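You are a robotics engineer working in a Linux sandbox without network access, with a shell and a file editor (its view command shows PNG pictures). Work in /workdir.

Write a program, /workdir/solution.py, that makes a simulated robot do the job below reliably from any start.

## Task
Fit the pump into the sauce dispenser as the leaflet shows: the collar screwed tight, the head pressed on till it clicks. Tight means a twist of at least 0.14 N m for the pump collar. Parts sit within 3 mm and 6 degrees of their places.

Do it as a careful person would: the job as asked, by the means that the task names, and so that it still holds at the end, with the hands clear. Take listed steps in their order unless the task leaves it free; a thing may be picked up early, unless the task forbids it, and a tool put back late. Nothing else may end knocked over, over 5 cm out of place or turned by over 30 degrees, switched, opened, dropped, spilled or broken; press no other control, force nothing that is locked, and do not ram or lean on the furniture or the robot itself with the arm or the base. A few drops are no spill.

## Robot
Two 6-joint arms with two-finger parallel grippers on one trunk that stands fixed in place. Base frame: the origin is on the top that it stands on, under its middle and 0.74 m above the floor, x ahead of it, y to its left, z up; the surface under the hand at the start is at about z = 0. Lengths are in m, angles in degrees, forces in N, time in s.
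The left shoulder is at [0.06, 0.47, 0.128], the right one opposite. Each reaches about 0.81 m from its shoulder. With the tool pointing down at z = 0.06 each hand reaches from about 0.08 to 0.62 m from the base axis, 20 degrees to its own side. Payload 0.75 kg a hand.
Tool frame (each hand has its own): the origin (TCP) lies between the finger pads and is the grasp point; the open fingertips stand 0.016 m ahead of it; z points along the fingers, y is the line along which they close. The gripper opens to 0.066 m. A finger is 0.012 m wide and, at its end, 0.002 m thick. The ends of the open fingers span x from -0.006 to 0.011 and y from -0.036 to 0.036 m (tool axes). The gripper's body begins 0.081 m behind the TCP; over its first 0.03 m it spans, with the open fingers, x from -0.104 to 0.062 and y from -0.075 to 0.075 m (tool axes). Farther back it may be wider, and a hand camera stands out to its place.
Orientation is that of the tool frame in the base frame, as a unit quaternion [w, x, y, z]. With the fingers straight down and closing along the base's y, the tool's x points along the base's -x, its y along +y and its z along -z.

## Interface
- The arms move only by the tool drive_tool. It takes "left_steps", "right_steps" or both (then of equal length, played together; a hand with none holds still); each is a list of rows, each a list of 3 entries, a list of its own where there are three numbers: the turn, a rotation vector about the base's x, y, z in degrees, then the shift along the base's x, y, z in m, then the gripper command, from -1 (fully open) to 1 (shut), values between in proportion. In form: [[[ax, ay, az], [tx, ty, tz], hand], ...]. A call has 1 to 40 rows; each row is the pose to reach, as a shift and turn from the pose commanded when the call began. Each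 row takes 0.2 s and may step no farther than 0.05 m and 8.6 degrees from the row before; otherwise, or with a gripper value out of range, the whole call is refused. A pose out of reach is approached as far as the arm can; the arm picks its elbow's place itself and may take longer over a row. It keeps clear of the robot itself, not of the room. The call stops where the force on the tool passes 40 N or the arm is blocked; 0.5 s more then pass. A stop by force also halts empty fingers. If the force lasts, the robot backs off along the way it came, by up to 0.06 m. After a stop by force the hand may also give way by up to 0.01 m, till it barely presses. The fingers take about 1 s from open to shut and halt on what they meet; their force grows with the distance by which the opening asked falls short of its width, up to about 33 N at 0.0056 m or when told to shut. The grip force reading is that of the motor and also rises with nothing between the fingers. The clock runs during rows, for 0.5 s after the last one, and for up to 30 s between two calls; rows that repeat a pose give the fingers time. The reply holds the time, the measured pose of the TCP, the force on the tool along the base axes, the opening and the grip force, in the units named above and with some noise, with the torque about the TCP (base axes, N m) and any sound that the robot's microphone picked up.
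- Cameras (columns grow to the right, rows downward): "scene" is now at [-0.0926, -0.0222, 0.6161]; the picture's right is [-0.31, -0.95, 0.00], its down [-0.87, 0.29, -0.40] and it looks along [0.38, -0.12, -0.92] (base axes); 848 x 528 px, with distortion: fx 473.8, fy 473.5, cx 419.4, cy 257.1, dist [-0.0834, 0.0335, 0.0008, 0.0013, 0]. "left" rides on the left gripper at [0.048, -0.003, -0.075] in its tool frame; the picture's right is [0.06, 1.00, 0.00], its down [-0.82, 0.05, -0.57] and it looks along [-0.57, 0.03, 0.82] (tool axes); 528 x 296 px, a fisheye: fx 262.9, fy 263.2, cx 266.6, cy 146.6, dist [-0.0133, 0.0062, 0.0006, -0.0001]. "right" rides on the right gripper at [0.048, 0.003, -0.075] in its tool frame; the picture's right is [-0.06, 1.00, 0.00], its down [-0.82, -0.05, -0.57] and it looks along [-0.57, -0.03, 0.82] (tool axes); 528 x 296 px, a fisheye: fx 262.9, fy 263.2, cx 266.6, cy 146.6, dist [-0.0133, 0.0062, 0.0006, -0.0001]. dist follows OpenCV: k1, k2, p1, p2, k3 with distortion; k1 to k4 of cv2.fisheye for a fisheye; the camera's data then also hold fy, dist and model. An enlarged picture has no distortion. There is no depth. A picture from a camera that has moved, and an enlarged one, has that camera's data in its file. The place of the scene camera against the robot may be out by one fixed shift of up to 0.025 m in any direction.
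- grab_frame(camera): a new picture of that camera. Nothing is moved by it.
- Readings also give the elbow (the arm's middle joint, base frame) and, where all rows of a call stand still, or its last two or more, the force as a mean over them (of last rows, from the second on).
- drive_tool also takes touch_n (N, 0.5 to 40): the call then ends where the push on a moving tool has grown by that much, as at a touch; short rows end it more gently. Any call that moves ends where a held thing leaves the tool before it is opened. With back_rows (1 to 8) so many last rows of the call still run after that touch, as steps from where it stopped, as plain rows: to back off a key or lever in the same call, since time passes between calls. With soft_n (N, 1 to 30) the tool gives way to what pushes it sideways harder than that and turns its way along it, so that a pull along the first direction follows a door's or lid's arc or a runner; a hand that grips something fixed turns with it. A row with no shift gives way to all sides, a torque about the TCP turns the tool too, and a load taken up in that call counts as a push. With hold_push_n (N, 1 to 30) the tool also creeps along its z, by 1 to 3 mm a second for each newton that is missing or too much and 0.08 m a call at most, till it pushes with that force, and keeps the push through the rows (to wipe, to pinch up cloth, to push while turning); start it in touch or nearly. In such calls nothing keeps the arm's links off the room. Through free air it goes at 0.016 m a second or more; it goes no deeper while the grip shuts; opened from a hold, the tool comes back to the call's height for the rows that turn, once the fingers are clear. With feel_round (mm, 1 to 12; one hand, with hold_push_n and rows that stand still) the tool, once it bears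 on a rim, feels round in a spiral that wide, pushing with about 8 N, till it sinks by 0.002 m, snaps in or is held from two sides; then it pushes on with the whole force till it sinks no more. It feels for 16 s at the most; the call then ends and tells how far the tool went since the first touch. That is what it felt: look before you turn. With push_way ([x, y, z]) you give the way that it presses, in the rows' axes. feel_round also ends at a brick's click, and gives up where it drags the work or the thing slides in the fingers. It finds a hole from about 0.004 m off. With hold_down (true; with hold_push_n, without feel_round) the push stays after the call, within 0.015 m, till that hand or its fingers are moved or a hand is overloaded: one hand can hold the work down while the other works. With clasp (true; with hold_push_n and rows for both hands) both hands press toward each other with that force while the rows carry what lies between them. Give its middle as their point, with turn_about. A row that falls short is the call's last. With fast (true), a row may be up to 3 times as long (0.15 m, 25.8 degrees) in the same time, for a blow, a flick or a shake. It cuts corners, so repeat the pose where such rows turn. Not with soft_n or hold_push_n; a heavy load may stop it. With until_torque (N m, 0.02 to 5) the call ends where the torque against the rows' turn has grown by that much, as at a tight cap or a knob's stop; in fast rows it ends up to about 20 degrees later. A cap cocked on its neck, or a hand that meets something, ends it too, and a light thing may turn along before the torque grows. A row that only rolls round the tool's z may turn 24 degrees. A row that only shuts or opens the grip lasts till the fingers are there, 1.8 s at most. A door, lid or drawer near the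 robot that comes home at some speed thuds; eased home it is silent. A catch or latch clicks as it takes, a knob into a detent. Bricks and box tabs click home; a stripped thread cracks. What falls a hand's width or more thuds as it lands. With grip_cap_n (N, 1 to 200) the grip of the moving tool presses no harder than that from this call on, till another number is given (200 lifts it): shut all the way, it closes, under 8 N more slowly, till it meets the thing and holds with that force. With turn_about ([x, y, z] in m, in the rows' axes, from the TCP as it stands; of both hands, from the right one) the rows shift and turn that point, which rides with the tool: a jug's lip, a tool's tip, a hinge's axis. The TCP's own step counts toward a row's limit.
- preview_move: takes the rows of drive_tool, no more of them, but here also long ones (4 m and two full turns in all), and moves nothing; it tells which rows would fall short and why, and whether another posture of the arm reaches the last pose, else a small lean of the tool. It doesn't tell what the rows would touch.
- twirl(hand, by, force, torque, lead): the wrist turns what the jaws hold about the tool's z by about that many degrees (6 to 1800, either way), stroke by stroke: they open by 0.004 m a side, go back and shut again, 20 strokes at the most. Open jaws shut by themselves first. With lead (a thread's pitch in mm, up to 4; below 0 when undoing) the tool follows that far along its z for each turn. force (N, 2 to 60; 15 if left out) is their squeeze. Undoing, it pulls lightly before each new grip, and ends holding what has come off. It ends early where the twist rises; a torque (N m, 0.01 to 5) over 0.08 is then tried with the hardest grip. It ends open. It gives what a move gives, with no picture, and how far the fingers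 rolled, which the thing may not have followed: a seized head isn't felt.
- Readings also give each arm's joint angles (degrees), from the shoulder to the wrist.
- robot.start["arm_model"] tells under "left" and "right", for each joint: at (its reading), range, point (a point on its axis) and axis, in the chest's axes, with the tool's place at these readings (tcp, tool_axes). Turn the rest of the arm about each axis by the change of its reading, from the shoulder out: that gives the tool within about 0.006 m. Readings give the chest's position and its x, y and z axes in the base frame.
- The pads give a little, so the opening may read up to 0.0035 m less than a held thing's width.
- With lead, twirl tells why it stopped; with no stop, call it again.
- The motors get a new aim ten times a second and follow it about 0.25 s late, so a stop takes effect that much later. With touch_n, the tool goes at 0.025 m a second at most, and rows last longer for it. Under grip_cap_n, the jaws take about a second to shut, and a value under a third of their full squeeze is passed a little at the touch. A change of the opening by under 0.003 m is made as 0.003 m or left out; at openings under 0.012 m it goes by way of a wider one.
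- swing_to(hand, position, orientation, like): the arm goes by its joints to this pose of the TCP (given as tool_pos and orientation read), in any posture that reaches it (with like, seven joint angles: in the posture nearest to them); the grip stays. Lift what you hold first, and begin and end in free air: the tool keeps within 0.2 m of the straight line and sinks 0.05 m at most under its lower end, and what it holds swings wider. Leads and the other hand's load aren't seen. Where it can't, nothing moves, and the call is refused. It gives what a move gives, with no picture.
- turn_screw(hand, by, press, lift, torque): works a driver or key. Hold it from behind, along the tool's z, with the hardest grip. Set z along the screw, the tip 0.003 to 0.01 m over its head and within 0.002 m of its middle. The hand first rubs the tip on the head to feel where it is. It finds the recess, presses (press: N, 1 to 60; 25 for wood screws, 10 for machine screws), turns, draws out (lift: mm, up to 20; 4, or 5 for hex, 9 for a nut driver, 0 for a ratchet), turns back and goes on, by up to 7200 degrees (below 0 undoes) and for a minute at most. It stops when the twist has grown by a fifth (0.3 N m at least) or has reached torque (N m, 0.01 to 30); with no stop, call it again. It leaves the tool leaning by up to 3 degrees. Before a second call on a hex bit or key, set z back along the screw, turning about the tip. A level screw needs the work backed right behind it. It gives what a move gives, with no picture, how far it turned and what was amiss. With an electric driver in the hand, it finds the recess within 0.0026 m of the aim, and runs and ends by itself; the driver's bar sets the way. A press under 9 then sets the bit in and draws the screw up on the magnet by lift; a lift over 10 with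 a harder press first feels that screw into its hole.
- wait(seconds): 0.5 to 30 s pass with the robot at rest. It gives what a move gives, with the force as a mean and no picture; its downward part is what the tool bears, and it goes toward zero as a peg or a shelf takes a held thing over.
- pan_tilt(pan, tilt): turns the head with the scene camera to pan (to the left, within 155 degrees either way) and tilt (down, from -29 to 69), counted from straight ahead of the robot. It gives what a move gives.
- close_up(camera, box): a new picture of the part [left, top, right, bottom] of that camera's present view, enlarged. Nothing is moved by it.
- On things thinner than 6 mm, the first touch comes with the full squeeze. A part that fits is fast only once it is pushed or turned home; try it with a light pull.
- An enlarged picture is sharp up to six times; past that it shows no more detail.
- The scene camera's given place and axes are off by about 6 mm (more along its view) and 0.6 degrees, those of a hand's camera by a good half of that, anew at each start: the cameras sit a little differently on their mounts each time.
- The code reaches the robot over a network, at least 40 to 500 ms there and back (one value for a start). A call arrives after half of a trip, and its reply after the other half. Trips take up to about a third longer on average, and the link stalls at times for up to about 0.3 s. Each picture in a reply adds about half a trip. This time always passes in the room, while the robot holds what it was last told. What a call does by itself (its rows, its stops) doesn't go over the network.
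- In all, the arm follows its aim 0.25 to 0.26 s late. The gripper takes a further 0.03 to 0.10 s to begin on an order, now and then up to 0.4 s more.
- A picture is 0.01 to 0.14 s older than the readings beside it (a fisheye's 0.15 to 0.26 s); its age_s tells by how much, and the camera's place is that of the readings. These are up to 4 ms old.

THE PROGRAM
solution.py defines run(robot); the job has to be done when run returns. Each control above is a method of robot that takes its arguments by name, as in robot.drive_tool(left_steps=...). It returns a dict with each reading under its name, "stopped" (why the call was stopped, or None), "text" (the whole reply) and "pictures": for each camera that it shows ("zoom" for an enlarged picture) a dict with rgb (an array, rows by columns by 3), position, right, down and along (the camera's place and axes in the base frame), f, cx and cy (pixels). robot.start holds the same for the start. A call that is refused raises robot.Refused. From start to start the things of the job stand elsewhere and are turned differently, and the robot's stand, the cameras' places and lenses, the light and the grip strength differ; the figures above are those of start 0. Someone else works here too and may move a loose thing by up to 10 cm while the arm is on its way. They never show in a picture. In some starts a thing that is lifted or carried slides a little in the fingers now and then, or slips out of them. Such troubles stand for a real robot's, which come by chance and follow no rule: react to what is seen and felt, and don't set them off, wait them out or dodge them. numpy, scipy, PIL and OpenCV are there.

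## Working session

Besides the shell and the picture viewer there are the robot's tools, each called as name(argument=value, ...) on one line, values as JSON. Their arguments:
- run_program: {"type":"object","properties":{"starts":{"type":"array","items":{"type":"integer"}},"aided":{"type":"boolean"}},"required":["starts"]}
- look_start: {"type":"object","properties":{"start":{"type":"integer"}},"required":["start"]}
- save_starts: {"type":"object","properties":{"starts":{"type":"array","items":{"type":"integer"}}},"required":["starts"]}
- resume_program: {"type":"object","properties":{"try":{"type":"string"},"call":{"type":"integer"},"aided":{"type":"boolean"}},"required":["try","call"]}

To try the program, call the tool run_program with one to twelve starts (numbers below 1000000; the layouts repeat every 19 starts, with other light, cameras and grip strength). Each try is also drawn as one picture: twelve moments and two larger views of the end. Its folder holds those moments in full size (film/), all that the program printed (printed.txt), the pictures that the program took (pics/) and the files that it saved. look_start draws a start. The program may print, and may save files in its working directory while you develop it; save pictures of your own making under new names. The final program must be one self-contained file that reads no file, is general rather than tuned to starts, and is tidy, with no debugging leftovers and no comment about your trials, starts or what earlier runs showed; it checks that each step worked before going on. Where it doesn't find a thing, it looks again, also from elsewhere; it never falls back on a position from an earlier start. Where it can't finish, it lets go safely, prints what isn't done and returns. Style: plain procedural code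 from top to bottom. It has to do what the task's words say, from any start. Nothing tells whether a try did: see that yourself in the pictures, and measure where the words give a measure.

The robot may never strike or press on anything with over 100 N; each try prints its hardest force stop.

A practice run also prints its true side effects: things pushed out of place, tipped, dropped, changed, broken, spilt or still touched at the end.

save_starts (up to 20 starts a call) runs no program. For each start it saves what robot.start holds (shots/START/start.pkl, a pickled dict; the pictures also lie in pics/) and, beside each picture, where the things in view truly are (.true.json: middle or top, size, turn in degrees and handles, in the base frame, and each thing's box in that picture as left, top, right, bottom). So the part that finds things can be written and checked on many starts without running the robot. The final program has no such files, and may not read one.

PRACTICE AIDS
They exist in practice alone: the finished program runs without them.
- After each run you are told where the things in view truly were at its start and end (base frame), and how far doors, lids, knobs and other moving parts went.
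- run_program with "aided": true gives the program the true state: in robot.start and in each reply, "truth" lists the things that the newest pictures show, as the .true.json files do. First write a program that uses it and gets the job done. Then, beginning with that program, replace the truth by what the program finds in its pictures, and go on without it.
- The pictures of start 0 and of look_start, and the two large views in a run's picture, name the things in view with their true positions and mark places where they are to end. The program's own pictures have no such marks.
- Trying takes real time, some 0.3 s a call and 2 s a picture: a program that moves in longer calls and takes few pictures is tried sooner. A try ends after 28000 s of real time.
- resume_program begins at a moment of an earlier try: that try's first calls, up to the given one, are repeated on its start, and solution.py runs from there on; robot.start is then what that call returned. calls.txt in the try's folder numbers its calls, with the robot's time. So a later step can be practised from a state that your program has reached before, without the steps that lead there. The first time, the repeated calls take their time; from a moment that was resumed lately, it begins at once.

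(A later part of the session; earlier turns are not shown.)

View /workdir/pics/m.png

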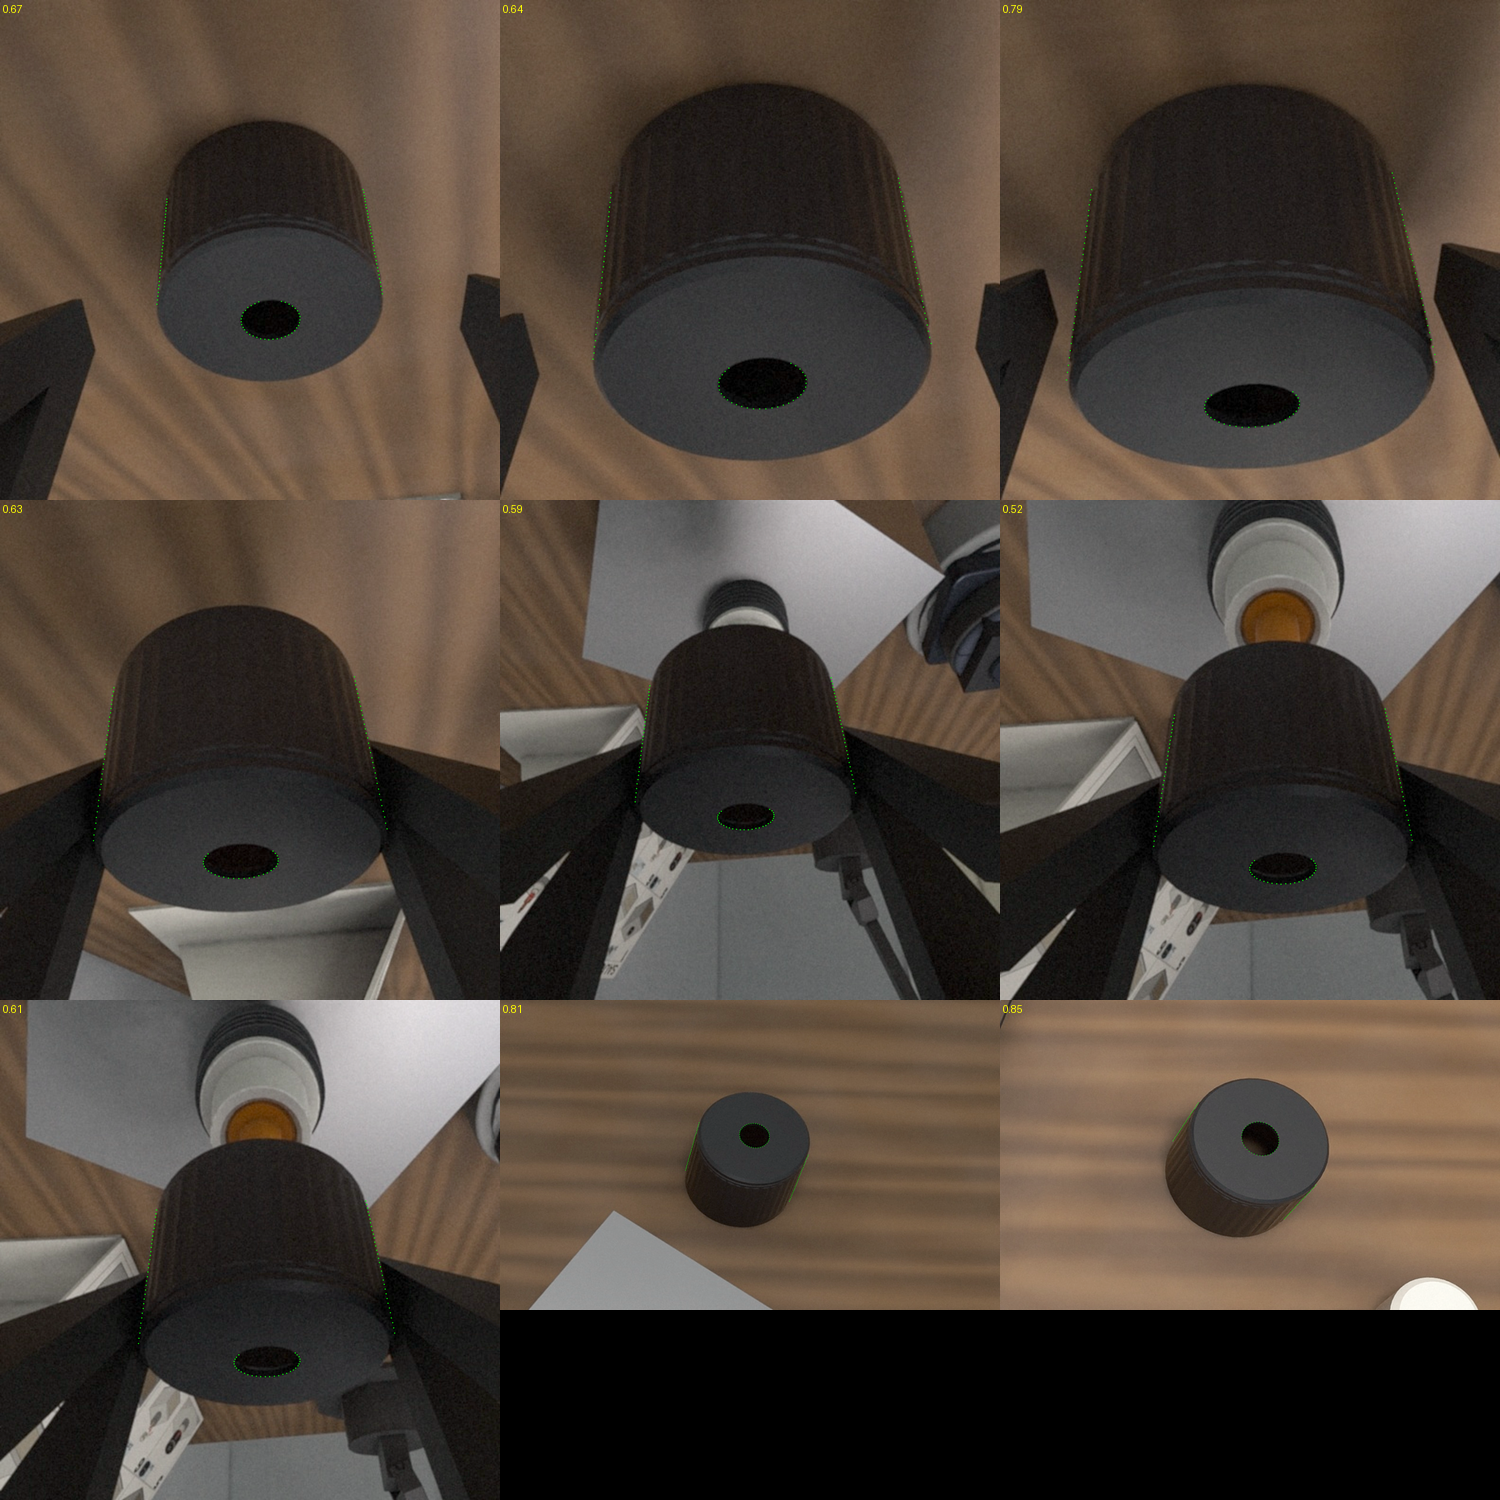

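```bash
cd /workdir && ls && wc -l src/*.py && cat src/a_base.py
```

```text
bak
build.sh
dev
pics
runs
shots
solution.py
src
start0
  214 src/a_base.py
  221 src/b_vision.py
  280 src/c_arm.py
  187 src/d_search.py
  100 src/e_plan.py
  346 src/f_steps.py
   69 src/g_run.py
   78 src/z_debug.py
 1495 total
"""Fit the pump into the sauce dispenser: barrel, spring, plunger, collar, head.

The things are found with the scene camera and measured by fitting the edges of
their shapes to enlarged pictures. Each part is taken and set in under the eye
of the hand's camera, which sees the part and its seat in the same picture, so
that the errors of the arm's readings cancel.

Poses are 4 x 4 matrices in metres; shapes are in millimetres, z up from the foot.
"""
from itertools import product

import cv2
import numpy as np
from scipy.spatial.transform import Rotation

MM = 0.001
HANDS = ("left", "right")
PARTS = ("barrel", "spring", "plunger", "collar", "head")
UP = np.array([0.0, 0.0, 1.0])
inv = np.linalg.inv
norm = np.linalg.norm

now = {}       # the robot, its last reply, what the hands do and hold, the corrections of readings
things = {}    # name -> pose, for everything that stands free in the room
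fitted = {}    # name -> pose on the dispenser, for the parts that are in
held = {}      # of the part in a hand: name, hand, pose in the tool frame, and where it came from


def need(condition, trouble):
    if not condition:
        raise RuntimeError(trouble)


# ---------------------------------------------------------------- geometry

def unit(v):
    return v / (norm(v, axis=-1, keepdims=True) + 1e-12)


def frame(position=(0, 0, 0), rotation=np.eye(3)):
    T = np.eye(4)
    T[:3, :3], T[:3, 3] = rotation, position
    return T


def turn(vector):
    return Rotation.from_rotvec(vector, degrees=True).as_matrix()


def rotvec(rotation):
    return Rotation.from_matrix(rotation).as_rotvec(degrees=True)


def rz(angle):
    c, s = np.cos(np.radians(angle)), np.sin(np.radians(angle))
    return np.array([[c, -s, 0], [s, c, 0], [0, 0, 1]])


def ry(angle):
    c, s = np.cos(np.radians(angle)), np.sin(np.radians(angle))
    return np.array([[c, 0, s], [0, 1, 0], [-s, 0, c]])


def spin(angle):
    return frame(rotation=rz(angle))


def rise(height):
    return frame(UP * height)


def apply(T, points):
    return np.asarray(points) @ T[:3, :3].T + T[:3, 3]


def bearing(vector):
    return np.degrees(np.arctan2(vector[1], vector[0]))


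def wrap(angle):
    return (angle + 180) % 360 - 180


def angle_between(a, b):
    return np.degrees(np.arccos(np.clip(unit(a) @ unit(b), -1, 1)))


def with_axis(T, axis):
    """The pose T, tipped the shortest way till its z lies along axis."""
    return frame(T[:3, 3], turn(unit(np.cross(T[:3, 2], axis)) * angle_between(T[:3, 2], axis)) @ T[:3, :3])


# ------------------------------------------------------------------ shapes
# rings (radius, z), lines (from, to) and rods (from, to, radius) give edges, sampled every
# step; tubes (bore, radius, foot, top) and hulls (half-spaces) are the solid; grain is the
# finest detail that the shape is true to.

def hull(*planes):
    planes = np.array(planes, float)
    return planes / norm(planes[:, :3], axis=1, keepdims=True)


def box(low, high):
    return hull(*np.column_stack([np.vstack([np.eye(3), -np.eye(3)]), np.r_[high, np.negative(low)]]))


def polygon(*corners):
    return list(zip(corners, corners[1:] + corners[:1]))


def rectangle(x, y, z):
    return polygon((-x, -y, z), (x, -y, z), (x, y, z), (-x, y, z))


def fingers(width):
    """The two fingers and the gripper's body, in the tool frame."""
    y = width / MM / 2
    lines, hulls = [], [box((-50, -75, -200), (40, 75, -81))]
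    for s in (1, -1):
        lines += [((8.2, s * y, 15.8), end) for end in ((-2.1, s * y, 15.8), (13.8, s * (y + 10.3), -10))]
        lines += [((-2.1, s * y, 15.8), (-10.9, s * (y + 1.5), -20))]
        hulls.append(hull((0, -s, 0, -y - 0.5), (0, s, 0.5, y + 11.5), (0, s, 0, y + 42), (1, 0, 0.21, 12.3),
                          (-1, 0, 0.24, 6.5), (0, 0, 1, 16.5), (0, 0, -1, 81)))
    return dict(step=0.5, lines=lines, hulls=hulls)


SHAPES = {
    "dispenser": dict(step=2, lines=rectangle(62, 75, 102), rings=[(22, 102), (22, 118.8), (16.7, 120)],
                      tubes=[(15.5, 22, 102, 118.8)], hulls=[box((-62, -75, 0), (62, 75, 102))]),
    "block": dict(step=3, lines=rectangle(95, 32, 36), hulls=[box((-95, -32, 0), (95, 32, 36))]),
    "leaflet": dict(step=8, grain=1.5,
                    lines=[((x, -93, 2), (x, 53, 265)) for x in (-211, -101, -1, 100, 210)]
                    + [((-210, y, z), (210, y, z)) for y, z in ((-93, 2), (-25, 124), (53, 265))],
                    hulls=[hull((0, -263, 146, 24751), (1, 0, 0, 210), (-1, 0, 0, 211), (0, 1, 0, 97),
                                (0, 0, 1, 265), (0, 0, -1, 0))]),
    "barrel": dict(step=1.2, rings=[(6, 0), (14.75, 43.8), (20, 92), (20, 95), (16, 112), (13, 112), (11.5, 110.6)],
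                   tubes=[(0, 6, 0, 40), (0, 14.75, 43.8, 48), (11.5, 14.75, 48, 92), (11.5, 20, 92, 95),
                          (11.5, 16, 95, 111.9)]),
    "spring": dict(step=1, grain=0.35, rings=[(9.6, 0.9), (9.6, 38.9), (8.2, 38.2)], tubes=[(8, 9.85, 2, 38)]),
    "plunger": dict(step=0.7, rings=[(11.1, 1), (11.1, 14.2), (11.1, 16.1), (11.1, 21), (6.5, 48.5), (4.5, 56.8),
                                     (3.3, 58)],
                    tubes=[(0, 11.1, 1, 21), (0, 6.5, 21, 48.5), (0, 4.5, 48.5, 56.8)]),
    "collar": dict(step=1.2, rings=[(26.3, 0), (26, 36.8), (7, 38)],
                   tubes=[(22.5, 26.3, 0, 35), (7, 26, 35, 36.8), (7, 24.8, 36.8, 38)]),
    "head": dict(step=1, rings=[(17, 0), (17, 21.4), (14.5, 24)], rods=[((0, -20, 15.8), (0, -58, 12.6), 4.5)],
                 tubes=[(0, 17, 0, 21.4), (0, 14.5, 21.4, 24)], hulls=[box((-3, -72, 9), (3, 0, 17))]),
}


def distance_to(shape, points):
    """A lower bound on the distance (mm) from points to a shape's solid."""
    found = [(points @ h[:, :3].T - h[:, 3]).max(1) for h in shape.get("hulls", ())]
    for _, radius, foot, top in shape.get("tubes", ()):
        side = norm(points[:, :2], axis=1) - radius
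        end = np.maximum(foot - points[:, 2], points[:, 2] - top)
        found.append(np.minimum(np.maximum(side, end), 0) + np.hypot(np.maximum(side, 0), np.maximum(end, 0)))
    return np.min(found, axis=0)


def hidden(shape, points, eye):
    """Which points the shape's solid hides from the eye."""
    ray = eye - points
    ray = np.where(np.abs(ray) < 1e-9, 1e-9, ray)
    skin = 0.15
    out = np.zeros(len(points), bool)
    for bore, radius, foot, top in shape.get("tubes", ()):
        ends = np.clip(np.sort((np.array([foot + skin, top - skin]) - points[:, 2:]) / ray[:, 2:]), 0, 1)
        nearest = np.clip(-(points[:, :2] * ray[:, :2]).sum(1) / (ray[:, :2] ** 2).sum(1), *ends.T)
        r = [norm(points[:, :2] + t[:, None] * ray[:, :2], axis=1) for t in (nearest, *ends.T)]
        out |= (ends[:, 1] > ends[:, 0]) & (r[0] < radius - skin) & (np.maximum(r[1], r[2]) > bore + skin)
    for h in shape.get("hulls", ()):
        rate = ray @ h[:, :3].T + 1e-12
        t = (h[:, 3] - skin - points @ h[:, :3].T) / rate
        out |= np.where(rate < 0, t, 0).max(1).clip(0) < np.where(rate > 0, t, 1).min(1).clip(None, 1)
    return out


def curves(shape, eye):
    """Points and tangents along the edges and limbs of a shape, as seen from the eye."""
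    step, points, tangents = shape["step"], [], []
    for radius, z in shape.get("rings", ()):
        a = np.linspace(0, 2 * np.pi, int(2 * np.pi * radius / step) + 6, endpoint=False)
        points.append(np.column_stack([radius * np.cos(a), radius * np.sin(a), np.full(len(a), z)]))
        tangents.append(np.column_stack([-np.sin(a), np.cos(a), 0 * a]))
    lines = [np.array(line, float) for line in shape.get("lines", ())]
    rods = [((0, 0, foot), (0, 0, top), radius) for _, radius, foot, top in shape.get("tubes", ())]
    for a, b, radius in rods + shape.get("rods", []):
        ends = np.array([a, b], float)
        along = unit(ends[1] - ends[0])
        out = eye - ends[0] - along * ((eye - ends[0]) @ along)
        c = radius / (norm(out) + 1e-9)
        if c < 0.98:
            lines += [ends + radius * (unit(out) * c + s * np.cross(along, unit(out)) * np.sqrt(1 - c * c))
                      for s in (1, -1)]
    for a, b in lines:
        n = int(norm(b - a) / step) + 1
        points.append(a + np.outer((np.arange(n) + 0.5) / n, b - a))
        tangents.append(np.tile(unit(b - a), (n, 1)))
    return np.vstack(points), np.vstack(tangents)


def extent(model, T):
    """Points (m) that span a model: a list of (shape, pose within the model)."""
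    return np.vstack([apply(T @ at, curves(shape, np.array([900.0, 0, 400]))[0] * MM) for shape, at in model])


def model_of(name):
    """A thing as a list of (shape, pose within it); the dispenser comes with the parts that show on it."""
    parts = [(SHAPES[part], at) for part, at in fitted.items() if name == "dispenser" and part != "spring"]
    return [(SHAPES[name], np.eye(4))] + parts


def placed(model, T):
    return [(shape, T @ at) for shape, at in model]
```

```bash
cd /workdir && cat src/b_vision.py
```

```text
# ------------------------------------------------------------------ vision

def stated_pose(picture):
    axes = np.column_stack([picture["right"], picture["down"], picture["along"]])
    return frame(picture["position"], Rotation.from_matrix(axes).as_matrix())


def camera_pose(camera):
    if camera == "scene":
        return now["scene_error"] @ now["scene_stated"]
    return tool_pose(camera) @ now["mount"][camera]


def frame_pixels(camera, points):
    """Where points lie in the camera's own, distorted frame, and which are inside it."""
    lens = now["robot"].start["pictures"][camera]
    c = apply(inv(camera_pose(camera)), points)
    r = norm(c[:, :2], axis=1) + 1e-9
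    t = np.arctan2(r, c[:, 2])
    if lens.get("model") != "fisheye":
        t = np.tan(np.minimum(t, 1.0))
    k = lens.get("dist", (0, 0))
    pixels = c[:, :2] * (t * (1 + k[0] * t ** 2 + k[1] * t ** 4) / r)[:, None] * lens["f"] + [lens["cx"], lens["cy"]]
    size = np.array(lens["rgb"].shape[1::-1])
    return pixels, ((pixels > 0) & (pixels < size)).all(1), size


def enlarge(camera, area):
    """An enlarged picture of an area of the frame, with its gradients and the camera's pose."""
    reply = now["robot"].close_up(camera=camera, box=[int(round(v)) for v in area])
    picture = dict(reply["pictures"]["zoom"], camera=camera)
    if camera == "scene":
        now["scene_stated"] = stated_pose(picture)
    picture["T"] = camera_pose(camera)
    return add_gradients(picture)


def whole_scene():
    return enlarge("scene", np.r_[0, 0, frame_pixels("scene", UP[None])[2]])


def add_gradients(picture):
    image = cv2.GaussianBlur(np.sqrt(picture["rgb"].astype(np.float32) / 255 + 0.01), (0, 0), 1.0)
    picture["gx"] = cv2.Sobel(image, cv2.CV_32F, 1, 0, scale=0.125)
    picture["gy"] = cv2.Sobel(image, cv2.CV_32F, 0, 1, scale=0.125)
    picture["noise"] = 2.5 * np.sqrt(np.median((picture["gx"] ** 2 + picture["gy"] ** 2).sum(2))) + 0.001
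    return picture


def picture_of(camera, points, margin):
    """An enlarged picture that shows the points with a margin (m); None if they are out of view."""
    spread = np.vstack([points + margin * s * axis for axis in camera_pose(camera)[:3, :2].T for s in (1, -1)])
    pixels, inside, size = frame_pixels(camera, spread)
    if inside.mean() < 0.15:
        return None
    low, high = pixels[inside].min(0), pixels[inside].max(0)
    half = np.maximum((high - low) / 2, size / 12)
    middle = np.clip((low + high) / 2, half, size - half)
    return enlarge(camera, np.r_[middle - half, middle + half])


def project(picture, points):
    c = (points - picture["T"][:3, 3]) @ picture["T"][:3, :3]
    return c[..., :2] / np.maximum(c[..., 2:], 1e-3) * picture["f"] + [picture["cx"], picture["cy"]]


def outline(model, T, picture, blockers=()):
    """The model's visible edge points: in the room, in the picture, and their normals there."""
    eye = picture["T"][:3, 3]
    points, tangents = [], []
    for shape, at in placed(model, T):
        p, t = curves(shape, apply(inv(at), eye) / MM)
        points.append(apply(at, p * MM))
        tangents.append(t @ at[:3, :3].T)
    points, tangents = np.vstack(points), np.vstack(tangents)
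    pixels = project(picture, points)
    seen = ((pixels > 3) & (pixels < np.array(picture["rgb"].shape[1::-1]) - 4)).all(1)
    for shape, at in placed(model, T) + list(blockers):
        seen &= ~hidden(shape, apply(inv(at), points) / MM, apply(inv(at), eye) / MM)
    along = unit(project(picture, points + tangents * 1e-4) - pixels)
    return points[seen], pixels[seen], np.column_stack([-along[:, 1], along[:, 0]])[seen]


def nearest_edges(picture, pixels, normals, reach):
    """Along each normal, the offset of the best edge within reach (px), and how clear it is."""
    offsets = np.arange(-reach - 0.5, reach + 0.51, 0.5)
    along = normals[:, ::-1] * [1, -1]
    gx = gy = 0
    for slide in (-1.5, 0, 1.5):
        at = ((pixels + slide * along)[:, None] + offsets[:, None] * normals[:, None]).astype(np.float32)
        gx = gx + cv2.remap(picture["gx"], at, None, cv2.INTER_LINEAR) / 3
        gy = gy + cv2.remap(picture["gy"], at, None, cv2.INTER_LINEAR) / 3
    across, lengthwise = (norm(gx * d[:, None, :1] + gy * d[:, None, 1:], axis=2) for d in (normals, along))
    clear = (across ** 2 - 3 * lengthwise ** 2) / (across ** 2 + lengthwise ** 2 + picture["noise"] ** 2)
    a, b, c = across[:, :-2], across[:, 1:-1], across[:, 2:]
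    clear = clear[:, 1:-1].clip(0) * ((b >= a) & (b > c))
    best = np.arange(len(b)), np.argmax(clear * b ** 0.25 * np.exp(-(offsets[1:-1] / reach) ** 2), 1)
    between = np.clip(0.25 * (a - c)[best] / np.minimum((a - 2 * b + c)[best], -1e-9), -0.25, 0.25)
    return offsets[1:-1][best[1]] + between, clear[best]


def fit(model, T, picture, doubt, blockers=(), reaches=(10, 6, 4, 3, 2, 2), expected=None):
    """The pose that lays the model's edges on the picture's, and the share of them that match.

    doubt is how far the expected pose may be off: sideways and in height (mm), in tilt and in turn (degrees).
    """
    expected = T if expected is None else expected
    prior = np.diag(np.repeat(np.r_[np.multiply(doubt[:2], MM), np.radians(doubt[2:])], [2, 1, 2, 1]) ** -2.0)
    for reach in reaches:
        points, pixels, normals = outline(model, T, picture, blockers)
        if len(points) < 20:
            return T, 0.0
        offsets, clear = nearest_edges(picture, pixels, normals, reach)
        J = np.column_stack([((project(picture, points + 1e-5 * e) - pixels) * normals).sum(1) / 1e-5
                             for e in np.eye(3)])
        J = np.hstack([J, np.cross(points - T[:3, 3], J)])
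        pull = np.r_[expected[:3, 3] - T[:3, 3], np.radians(rotvec(expected[:3, :3] @ T[:3, :3].T))]
        step = np.zeros(6)
        for spread in reach / np.array([1, 2, 3, 4]):
            weight = 0.25 * clear / (1 + ((offsets - J @ step) / spread) ** 2) ** 2
            step = np.linalg.solve(J.T @ (J * weight[:, None]) + prior, J.T @ (weight * offsets) + prior @ pull)
        T = frame(T[:3, 3] + step[:3], turn(np.degrees(step[3:])) @ T[:3, :3])
    return T, float(np.mean(clear * np.exp(-(offsets - J @ step) ** 2)))


def edge_directions(picture, blur):
    """Two maps that tell how strongly, and which way, an edge runs near each pixel."""
    if ("edges", blur) not in picture:
        gx, gy = picture["gx"], picture["gy"]
        xx, yy, xy = (gx * gx).sum(2), (gy * gy).sum(2), (gx * gy).sum(2)
        maps = np.dstack([xx - yy, 2 * xy]) / (xx + yy + 2 * picture["noise"] ** 2)[..., None]
        picture["edges", blur] = cv2.GaussianBlur(maps.astype(np.float32), (0, 0), blur)
    return picture["edges", blur]


def sweep(model, T, picture, span, blockers=(), keep=3):
    """The best few shifts of the model within span (m), as (score, pose)."""
    points, _, normals = outline(model, T, picture, blockers)
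    if len(points) < 20:
        return []
    every = max(1, len(points) // 120)
    points, normals = points[::every], normals[::every]
    sight = points.mean(0) - picture["T"][:3, 3]
    pixel = norm(sight) / picture["f"]
    stride = max(1.5, span / pixel / 28)
    size = norm(points - points.mean(0), axis=1).max()
    across = np.arange(-span, span + 1e-9, stride * pixel)
    layers = int(np.clip(span / (1.5 * stride * pixel * norm(sight) / size), 1, 4))
    grid = np.stack(np.meshgrid(across, across, np.linspace(-span, span, 2 * layers + 1) * 0.7), -1).reshape(-1, 3)
    shifts = grid @ with_axis(picture["T"], sight)[:3, :3].T
    at = project(picture, points + shifts[:, None]).astype(np.float32)
    maps = edge_directions(picture, round(stride * 0.8, 1))
    wanted = np.column_stack([normals[:, 0] ** 2 - normals[:, 1] ** 2, 2 * normals[:, 0] * normals[:, 1]])
    score = (cv2.remap(maps, at, None, cv2.INTER_NEAREST) * wanted).sum(2).mean(1)
    found = []
    for _ in range(keep):
        i = score.argmax()
        found.append((score[i], frame(shifts[i]) @ T))
        score[norm(grid[:, :2] - grid[i, :2], axis=1) < 3 * stride * pixel] = -1
    return found


def coarsened(picture, model, T):
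    """The picture with no finer detail than the model is true to."""
    grain = min(shape.get("grain", 0.12) for shape, _ in model) * MM
    k = norm(T[:3, 3] - picture["T"][:3, 3]) / grain / picture["f"]
    if k > 0.9:
        return picture
    return add_gradients(dict(rgb=cv2.resize(picture["rgb"], None, fx=k, fy=k, interpolation=cv2.INTER_AREA),
                              T=picture["T"], f=picture["f"] * k,
                              cx=(picture["cx"] + 0.5) * k - 0.5, cy=(picture["cy"] + 0.5) * k - 0.5))


def match(model, T, picture, span, doubt, blockers=()):
    """Search for the model within span (m) of T, then fit it: its pose and the share of edges that match."""
    if picture is None:
        return T, 0.0
    picture = coarsened(picture, model, T)
    starts = [T] + [start for _, start in sweep(model, T, picture, span, blockers)]
    rough = [fit(model, start, picture, doubt, blockers, (16, 10, 6, 4, 3), T) for start in starts]
    return fit(model, max(rough, key=lambda r: r[1])[0], picture, doubt, blockers, (4, 3, 2, 2), T)


def in_the_way(*without):
    """All that may hide something from a camera: what stands on the table, the hands and what they hold."""
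    found = furnishings(*without) + [(fingers(opening(hand)), tool_pose(hand)) for hand in HANDS]
    if held and held["name"] not in without:
        found.append((SHAPES[held["name"]], held_pose()))
    return found


def calibrate_scene():
    """Correct the place of the scene camera by where it sees the foot of its own mast."""
    model = [(dict(step=2, rings=[(50, 38)], hulls=[box((-60, -60, 0), (-30, 60, 40))]), frame([0.001, 0, 0]))]
    picture = picture_of("scene", extent(model, np.eye(4)), 0.045)
    seen, quality = match(model, np.eye(4), picture, 0.04, (25, 15, 0.01, 0.01))
    if quality > 0.45:
        now["scene_error"] = inv(seen) @ now["scene_error"]
    return quality > 0.45


def calibrate_mount(hand):
    """Correct the place of a hand's camera by where it sees its own fingers."""
    model, T = [(dict(fingers(opening(hand)), hulls=[]), np.eye(4))], tool_pose(hand)
    picture = picture_of(hand, extent(model, T), 0.008)
    seen, quality = match(model, T, picture, 0.012, (4, 4, 0.25, 0.25))
    if quality > 0.65:
        now["mount"][hand] = inv(seen) @ picture["T"]
    return quality > 0.65


def register(hand, seen, known):
    """Correct a hand's readings, so that what it saw at one pose lies at the pose where it is known to be."""
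    roll = spin(joints_now(hand)[5])
    error = roll @ inv(now["read"][hand]) @ known @ inv(seen) @ tool_pose(hand) @ inv(roll)
    if norm(error[:3, 3]) > 0.032 or norm(rotvec(error[:3, :3])) > 13:
        return False
    now["skew"][hand] = error
    return True
```

```bash
cd /workdir && cat src/c_arm.py
```

```text
# -------------------------------------------------------------------- arms

UPPER_ARM, ELBOW_OFFSET, FOREARM, HAND_LENGTH = 0.3059, 11.31, 0.3, 0.1997
OPEN = 0.066
SLACK = np.array([0.19, 0.68, 0.47, 0.15, 0.25, 0.2])   # degrees by which friction holds each joint behind its command


def take_readings(reply):
    """Keep a reply's readings; True if its call ran to the end."""
    now["reply"] = reply
    for hand in HANDS:
        w, x, y, z = reply[hand + "_orientation"]
        now["read"][hand] = frame(reply[hand + "_tool_pos"], Rotation.from_quat([x, y, z, w]).as_matrix())
    return not reply.get("stopped")


def skew(hand, roll):
    """How the tool truly lies from its reading, at an angle of the last joint."""
    return spin(-roll) @ now["skew"][hand] @ spin(roll)


def tool_pose(hand):
    return now["read"][hand] @ skew(hand, joints_now(hand)[5])


def held_pose():
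    return tool_pose(held["hand"]) @ held["pose"]


def as_read(hand, T):
    """What the readings say when the tool is truly at T."""
    q = wrist_solution(hand, T @ inv(skew(hand, wrist_solution(hand, T)[5])))
    return T @ inv(skew(hand, q[5]))


def opening(hand):
    return now["reply"][hand + "_gripper_width"]


def gripping(hand, name):
    return abs(opening(hand) / MM + 1.6 - WAYS[name]["width"]) < 3


def holding(hand=None):
    """Whether the hand, or either hand, holds a part; a part that the fingers have lost is forgotten."""
    if held and not gripping(held["hand"], held["name"]):
        held.clear()
    return bool(held) and hand in (None, held["hand"])


def shoulder(hand):
    start = now["robot"].start
    return np.add(start["chest position"], start["arm_model"][hand]["point"][1])


def joints_now(hand):
    mirror = 1 if hand == "right" else -1
    return np.delete(now["reply"][hand + "_joint angles"], 2) * [mirror, 1, 1, mirror, 1, mirror]


def reading_at(hand, q):
    """The elbow's place and the tool's pose as they are read at six joint angles."""
    elbow = shoulder(hand) + UPPER_ARM * (rz(q[0]) @ ry(q[1] + ELBOW_OFFSET))[:, 2]
    fore = rz(q[0]) @ ry(q[1] + q[2])
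    rotation = fore @ rz(q[3]) @ ry(q[4]) @ rz(q[5])
    return elbow, frame(elbow + FOREARM * fore[:, 2] + HAND_LENGTH * rotation[:, 2], rotation)


def arm_at(hand, q):
    elbow, T = reading_at(hand, q)
    return elbow, T @ skew(hand, q[5])


def wrist_solution(hand, T):
    """Joint angles that give a reading, with the elbow up and the wrist bent down."""
    wrist = T[:3, 3] - HAND_LENGTH * T[:3, 2] - shoulder(hand)
    d = np.clip(norm(wrist), 0.02, UPPER_ARM + FOREARM - 1e-5)
    lean = np.degrees(np.arctan2(norm(wrist[:2]), wrist[2]))
    upper, fore = (np.degrees(np.arccos((a * a + d * d - b * b) / (2 * a * d)))
                   for a, b in ((UPPER_ARM, FOREARM), (FOREARM, UPPER_ARM)))
    W = (rz(bearing(wrist)) @ ry(lean + fore)).T @ T[:3, :3]
    return np.array([bearing(wrist), lean - upper - ELBOW_OFFSET, upper + fore + ELBOW_OFFSET,
                     bearing(W[:, 2]), angle_between(W[:, 2], UP), bearing([-W[2, 0], W[2, 1]])])


def joints_for(hand, T):
    """Joint angles for a tool pose, away from their limits; None if there are none."""
    q = wrist_solution(hand, as_read(hand, T))
    within = (q > [-165, -98, 27, -140, 12, -168]) & (q < [165, 66, 166, 140, 123, 168])
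    return q if within.all() else None


def hand_spheres(width):
    """Spheres (x, y, z, radius in the tool frame) that cover the gripper."""
    spheres = [(0.003, s * (width / 2 + 0.8 * r), z, r) for s in (1, -1)
               for z, r in ((0.011, 0.005), (0, 0.008), (-0.015, 0.012), (-0.035, 0.017), (-0.06, 0.021))]
    spheres += [(x, y, -0.099, 0.02) for x in (-0.03, 0.007, 0.044) for y in np.linspace(-0.057, 0.057, 5)]
    spheres += [(x, y, z, 0.02) for x in (-0.058, -0.086) for y in (-0.025, 0.025) for z in (-0.099, -0.13)]
    return np.array(spheres + [(0.048, 0, -0.08, 0.014)] + [(0, 0, z, 0.045) for z in (-0.135, -0.17, -0.2)])


def fixed_parts():
    """The camera's mast, its foot and the feet of the arms."""
    mast = dict(step=40, tubes=[(0, 17, 0, 560)]), frame([0.016, 0, 0], ry(-16.4))
    feet = [(dict(step=20, tubes=[(0, 105, 0, 15), (0, 65, 0, 165)]), frame(shoulder(hand) * [1, 1, 0]))
            for hand in HANDS]
    return [mast, (dict(step=20, tubes=[(0, 50, 0, 38), (0, 45, 0, 65)]), np.eye(4))] + feet


def furnishings(*without):
    """Everything that stands on the table, as (shape, pose)."""
    found = fixed_parts()
    for name, T in things.items():
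        if name not in without:
            found += placed(model_of(name), T)
    return found


def obstacles(*without):
    return [(shape, inv(T)) for shape, T in furnishings(*without)]


def clearance(hand, q, around, width=OPEN, load=None, fingertips=True):
    """How far (m) the arm, and the load (points in the tool frame), stay from the table and the obstacles."""
    elbow, T = arm_at(hand, q)
    spheres = hand_spheres(width)[0 if fingertips else 10:]
    if load is not None:
        spheres = np.vstack([spheres, np.column_stack([load, np.zeros(len(load))])])
    wrist = T[:3, 3] - HAND_LENGTH * T[:3, 2]
    points = np.vstack([apply(T, spheres[:, :3]), np.linspace(wrist, elbow, 7)[1:]])
    radii = np.r_[spheres[:, 3], np.full(6, 0.035)]
    gaps = [distance_to(shape, apply(back, points) / MM) * MM - radii for shape, back in around]
    upper_arm = np.linspace(shoulder(hand), elbow, 8)[:6]
    folded = norm(points[:len(spheres), None] - upper_arm, axis=2).min(1) - spheres[:, 3] - 0.03
    return min(np.min(gaps), folded.min(), (points[:, 2] - radii + 0.02 * (radii < 0.009)).min())


def send(hand, steps, **options):
    """Play steps (turn matrix, shift) from the commanded pose; False if the move was stopped."""
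    rows = [[rotvec(rotation).tolist(), list(map(float, shift)), now["grip"][hand]] for rotation, shift in steps]
    done = take_readings(now["robot"].drive_tool(**{hand + "_steps": rows}, **options))
    now["aim"][hand] = turn(rows[-1][0]) @ now["aim"][hand] if done else now["read"][hand][:3, :3]
    return done


def drive(hand, poses, **options):
    """Run through poses a row apart and come to rest, leading each joint by its slack; False if stopped."""
    q = wrist_solution(hand, now["read"][hand])
    lead = np.clip(now["ordered"][hand] - q, -SLACK, SLACK)
    orders = [reading_at(hand, q + lead)[1]]
    for T in poses + poses[-1:]:
        last, q = q, wrist_solution(hand, as_read(hand, T))
        lead = np.clip(lead + SLACK * (q - last) / 0.025, -SLACK, SLACK)
        orders.append(reading_at(hand, q + lead)[1])
    now["ordered"][hand] = q + lead
    sag = now["aim"][hand] @ orders[0][:3, :3].T
    for i in range(0, len(orders) - 1, 40):
        if not send(hand, [(sag @ T[:3, :3] @ now["aim"][hand].T, T[:3, 3] - orders[i][:3, 3])
                           for T in orders[i + 1:i + 41]], **options):
            now["ordered"][hand] = wrist_solution(hand, now["read"][hand])
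            return False
    return True


def stay(hand, rows=2, **options):
    return send(hand, [(np.eye(3), np.zeros(3))] * rows, **options)


def line(a, b, step):
    """Poses from a to b, at most step (m) and 5 degrees apart."""
    shift, twist = b[:3, 3] - a[:3, 3], rotvec(b[:3, :3] @ a[:3, :3].T)
    n = int(max(norm(shift) / step, norm(twist) / 5)) + 1
    return [frame(a[:3, 3] + shift * k / n, turn(twist * k / n) @ a[:3, :3]) for k in range(1, n + 1)]


def glide(hand, T, step=0.015, **options):
    return drive(hand, line(tool_pose(hand), T, step), **options)


def settle(hand, T, sideways=0.6, height=1.5):
    """Bring the tool to T, and take out what the joints' friction leaves, to within so many mm."""
    moved = glide(hand, T)
    for _ in range(5):
        at = tool_pose(hand)
        shift, twist = T[:3, 3] - at[:3, 3], rotvec(T[:3, :3] @ at[:3, :3].T)
        if not moved or (norm(shift[:2]) < sideways * MM and abs(shift[2]) < height * MM and norm(twist) < 0.7):
            break
        moved = drive(hand, [frame(at[:3, 3] + (0.8 * shift).clip(-0.004, 0.004),
                                   turn((0.7 * twist).clip(-2, 2)) @ at[:3, :3])])
    return moved


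def bear_down(hand, T, depth):
    """Lower the command by a depth (m), and steer the yielding arm back onto the line and the lean of T."""
    at = tool_pose(hand)
    goal = frame(at[:3, 3] + (T[:3, 3] - at[:3, 3]) * [0.7, 0.7, 0] - depth * UP, T[:3, :3])
    return drive(hand, line(at, goal, 0.002))


def lower(hand, T):
    """Lower the tool to T by short steps, pushing only lightly on what holds it up, and take that push off again."""
    ahead = 0
    while ahead < 0.012 and tool_pose(hand)[2, 3] > T[2, 3] + 0.0012:
        height = tool_pose(hand)[2, 3]
        depth = min(0.005, height - T[2, 3])
        if not bear_down(hand, T, depth):
            return
        ahead += depth - (height - tool_pose(hand)[2, 3])
    if ahead > 0.004:
        bear_down(hand, T, 0.002 - ahead)


def set_grip(hand, width, force=200):
    now["grip"][hand] = float(np.clip(1 - 2 * width / OPEN, -1, 1))
    stay(hand, grip_cap_n=force)


def joint_path(hand, stations):
    """Joint angles, a row apart, through the stations."""
    path = []
    for a, b in zip(stations, stations[1:]):
        fine = [arm_at(hand, q)[1] for q in np.linspace(a, b, 9)]
        rows = max(max(norm(U[:3, 3] - V[:3, 3]) / 0.038, norm(rotvec(U[:3, :3] @ V[:3, :3].T)) / 7.5)
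                   for U, V in zip(fine, fine[1:]))
        path += list(np.linspace(a, b, int(8 * rows) + 2)[1:])
    return path


def raised(hand, T, height):
    """Joint angles for T lifted to a height, drawn in toward the shoulder where the arm is too short."""
    inward = unit((shoulder(hand) - T[:3, 3]) * [1, 1, 0])
    for draw in (0, 0.04, 0.08, 0.13, 0.2, -0.05, -0.1):
        q = joints_for(hand, frame(UP * max(0, height - T[2, 3]) + draw * inward) @ T)
        if q is not None:
            return q
    return None


def route(hand, q_from, q_to, load=None, width=OPEN):
    """The shortest of a few paths between two postures that keeps clear of things, or else the clearest."""
    around = obstacles()
    ends = [(arm_at(hand, q)[1], q) for q in (q_from, q_to)]
    wanted = min([0.025] + [clearance(hand, q, around, width, load) - 0.002 for _, q in ends])
    best = (-1, None)
    for height in (0, 0.2, 0.25, 0.3, 0.36, 0.42):
        over = [raised(hand, T, height) for T, _ in ends if T[2, 3] < height - 0.01]
        path = joint_path(hand, [q_from] + [q for q in over if q is not None] + [q_to])
        gap = min(clearance(hand, q, around, width, load) for q in path)
        if gap >= wanted:
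            return path
        best = max(best, (gap, path), key=lambda b: b[0])
    return best[1] if best[0] > 0 else None


def travel(hand, T):
    """Take the tool, and what it holds, to T through free air; False if it didn't get there."""
    for _ in range(2):
        load = extent(model_of(held["name"]), held["pose"])[::20] if holding(hand) else None
        goal = joints_for(hand, T)
        path = None if goal is None else route(hand, joints_now(hand), goal, load, opening(hand))
        if path is None:
            return False
        drive(hand, [arm_at(hand, q)[1] for q in path])
        at = tool_pose(hand)
        if norm(at[:3, 3] - T[:3, 3]) < 0.02 and norm(rotvec(at[:3, :3] @ T[:3, :3].T)) < 6:
            return True
    return False


def tool_rotation(heading, pitch):
    """Fingers down and closing level, tipped forward by pitch along a heading."""
    return rz(heading) @ ry(180 - pitch)


def park(hand):
    """Take a hand out of the way, high on its own side."""
    T = frame(shoulder(hand) * [1, 1, 0] + [0.24, 0, 0.35], tool_rotation(0, 0))
    return norm(tool_pose(hand)[:3, 3] - T[:3, 3]) < 0.03 or travel(hand, T)
```

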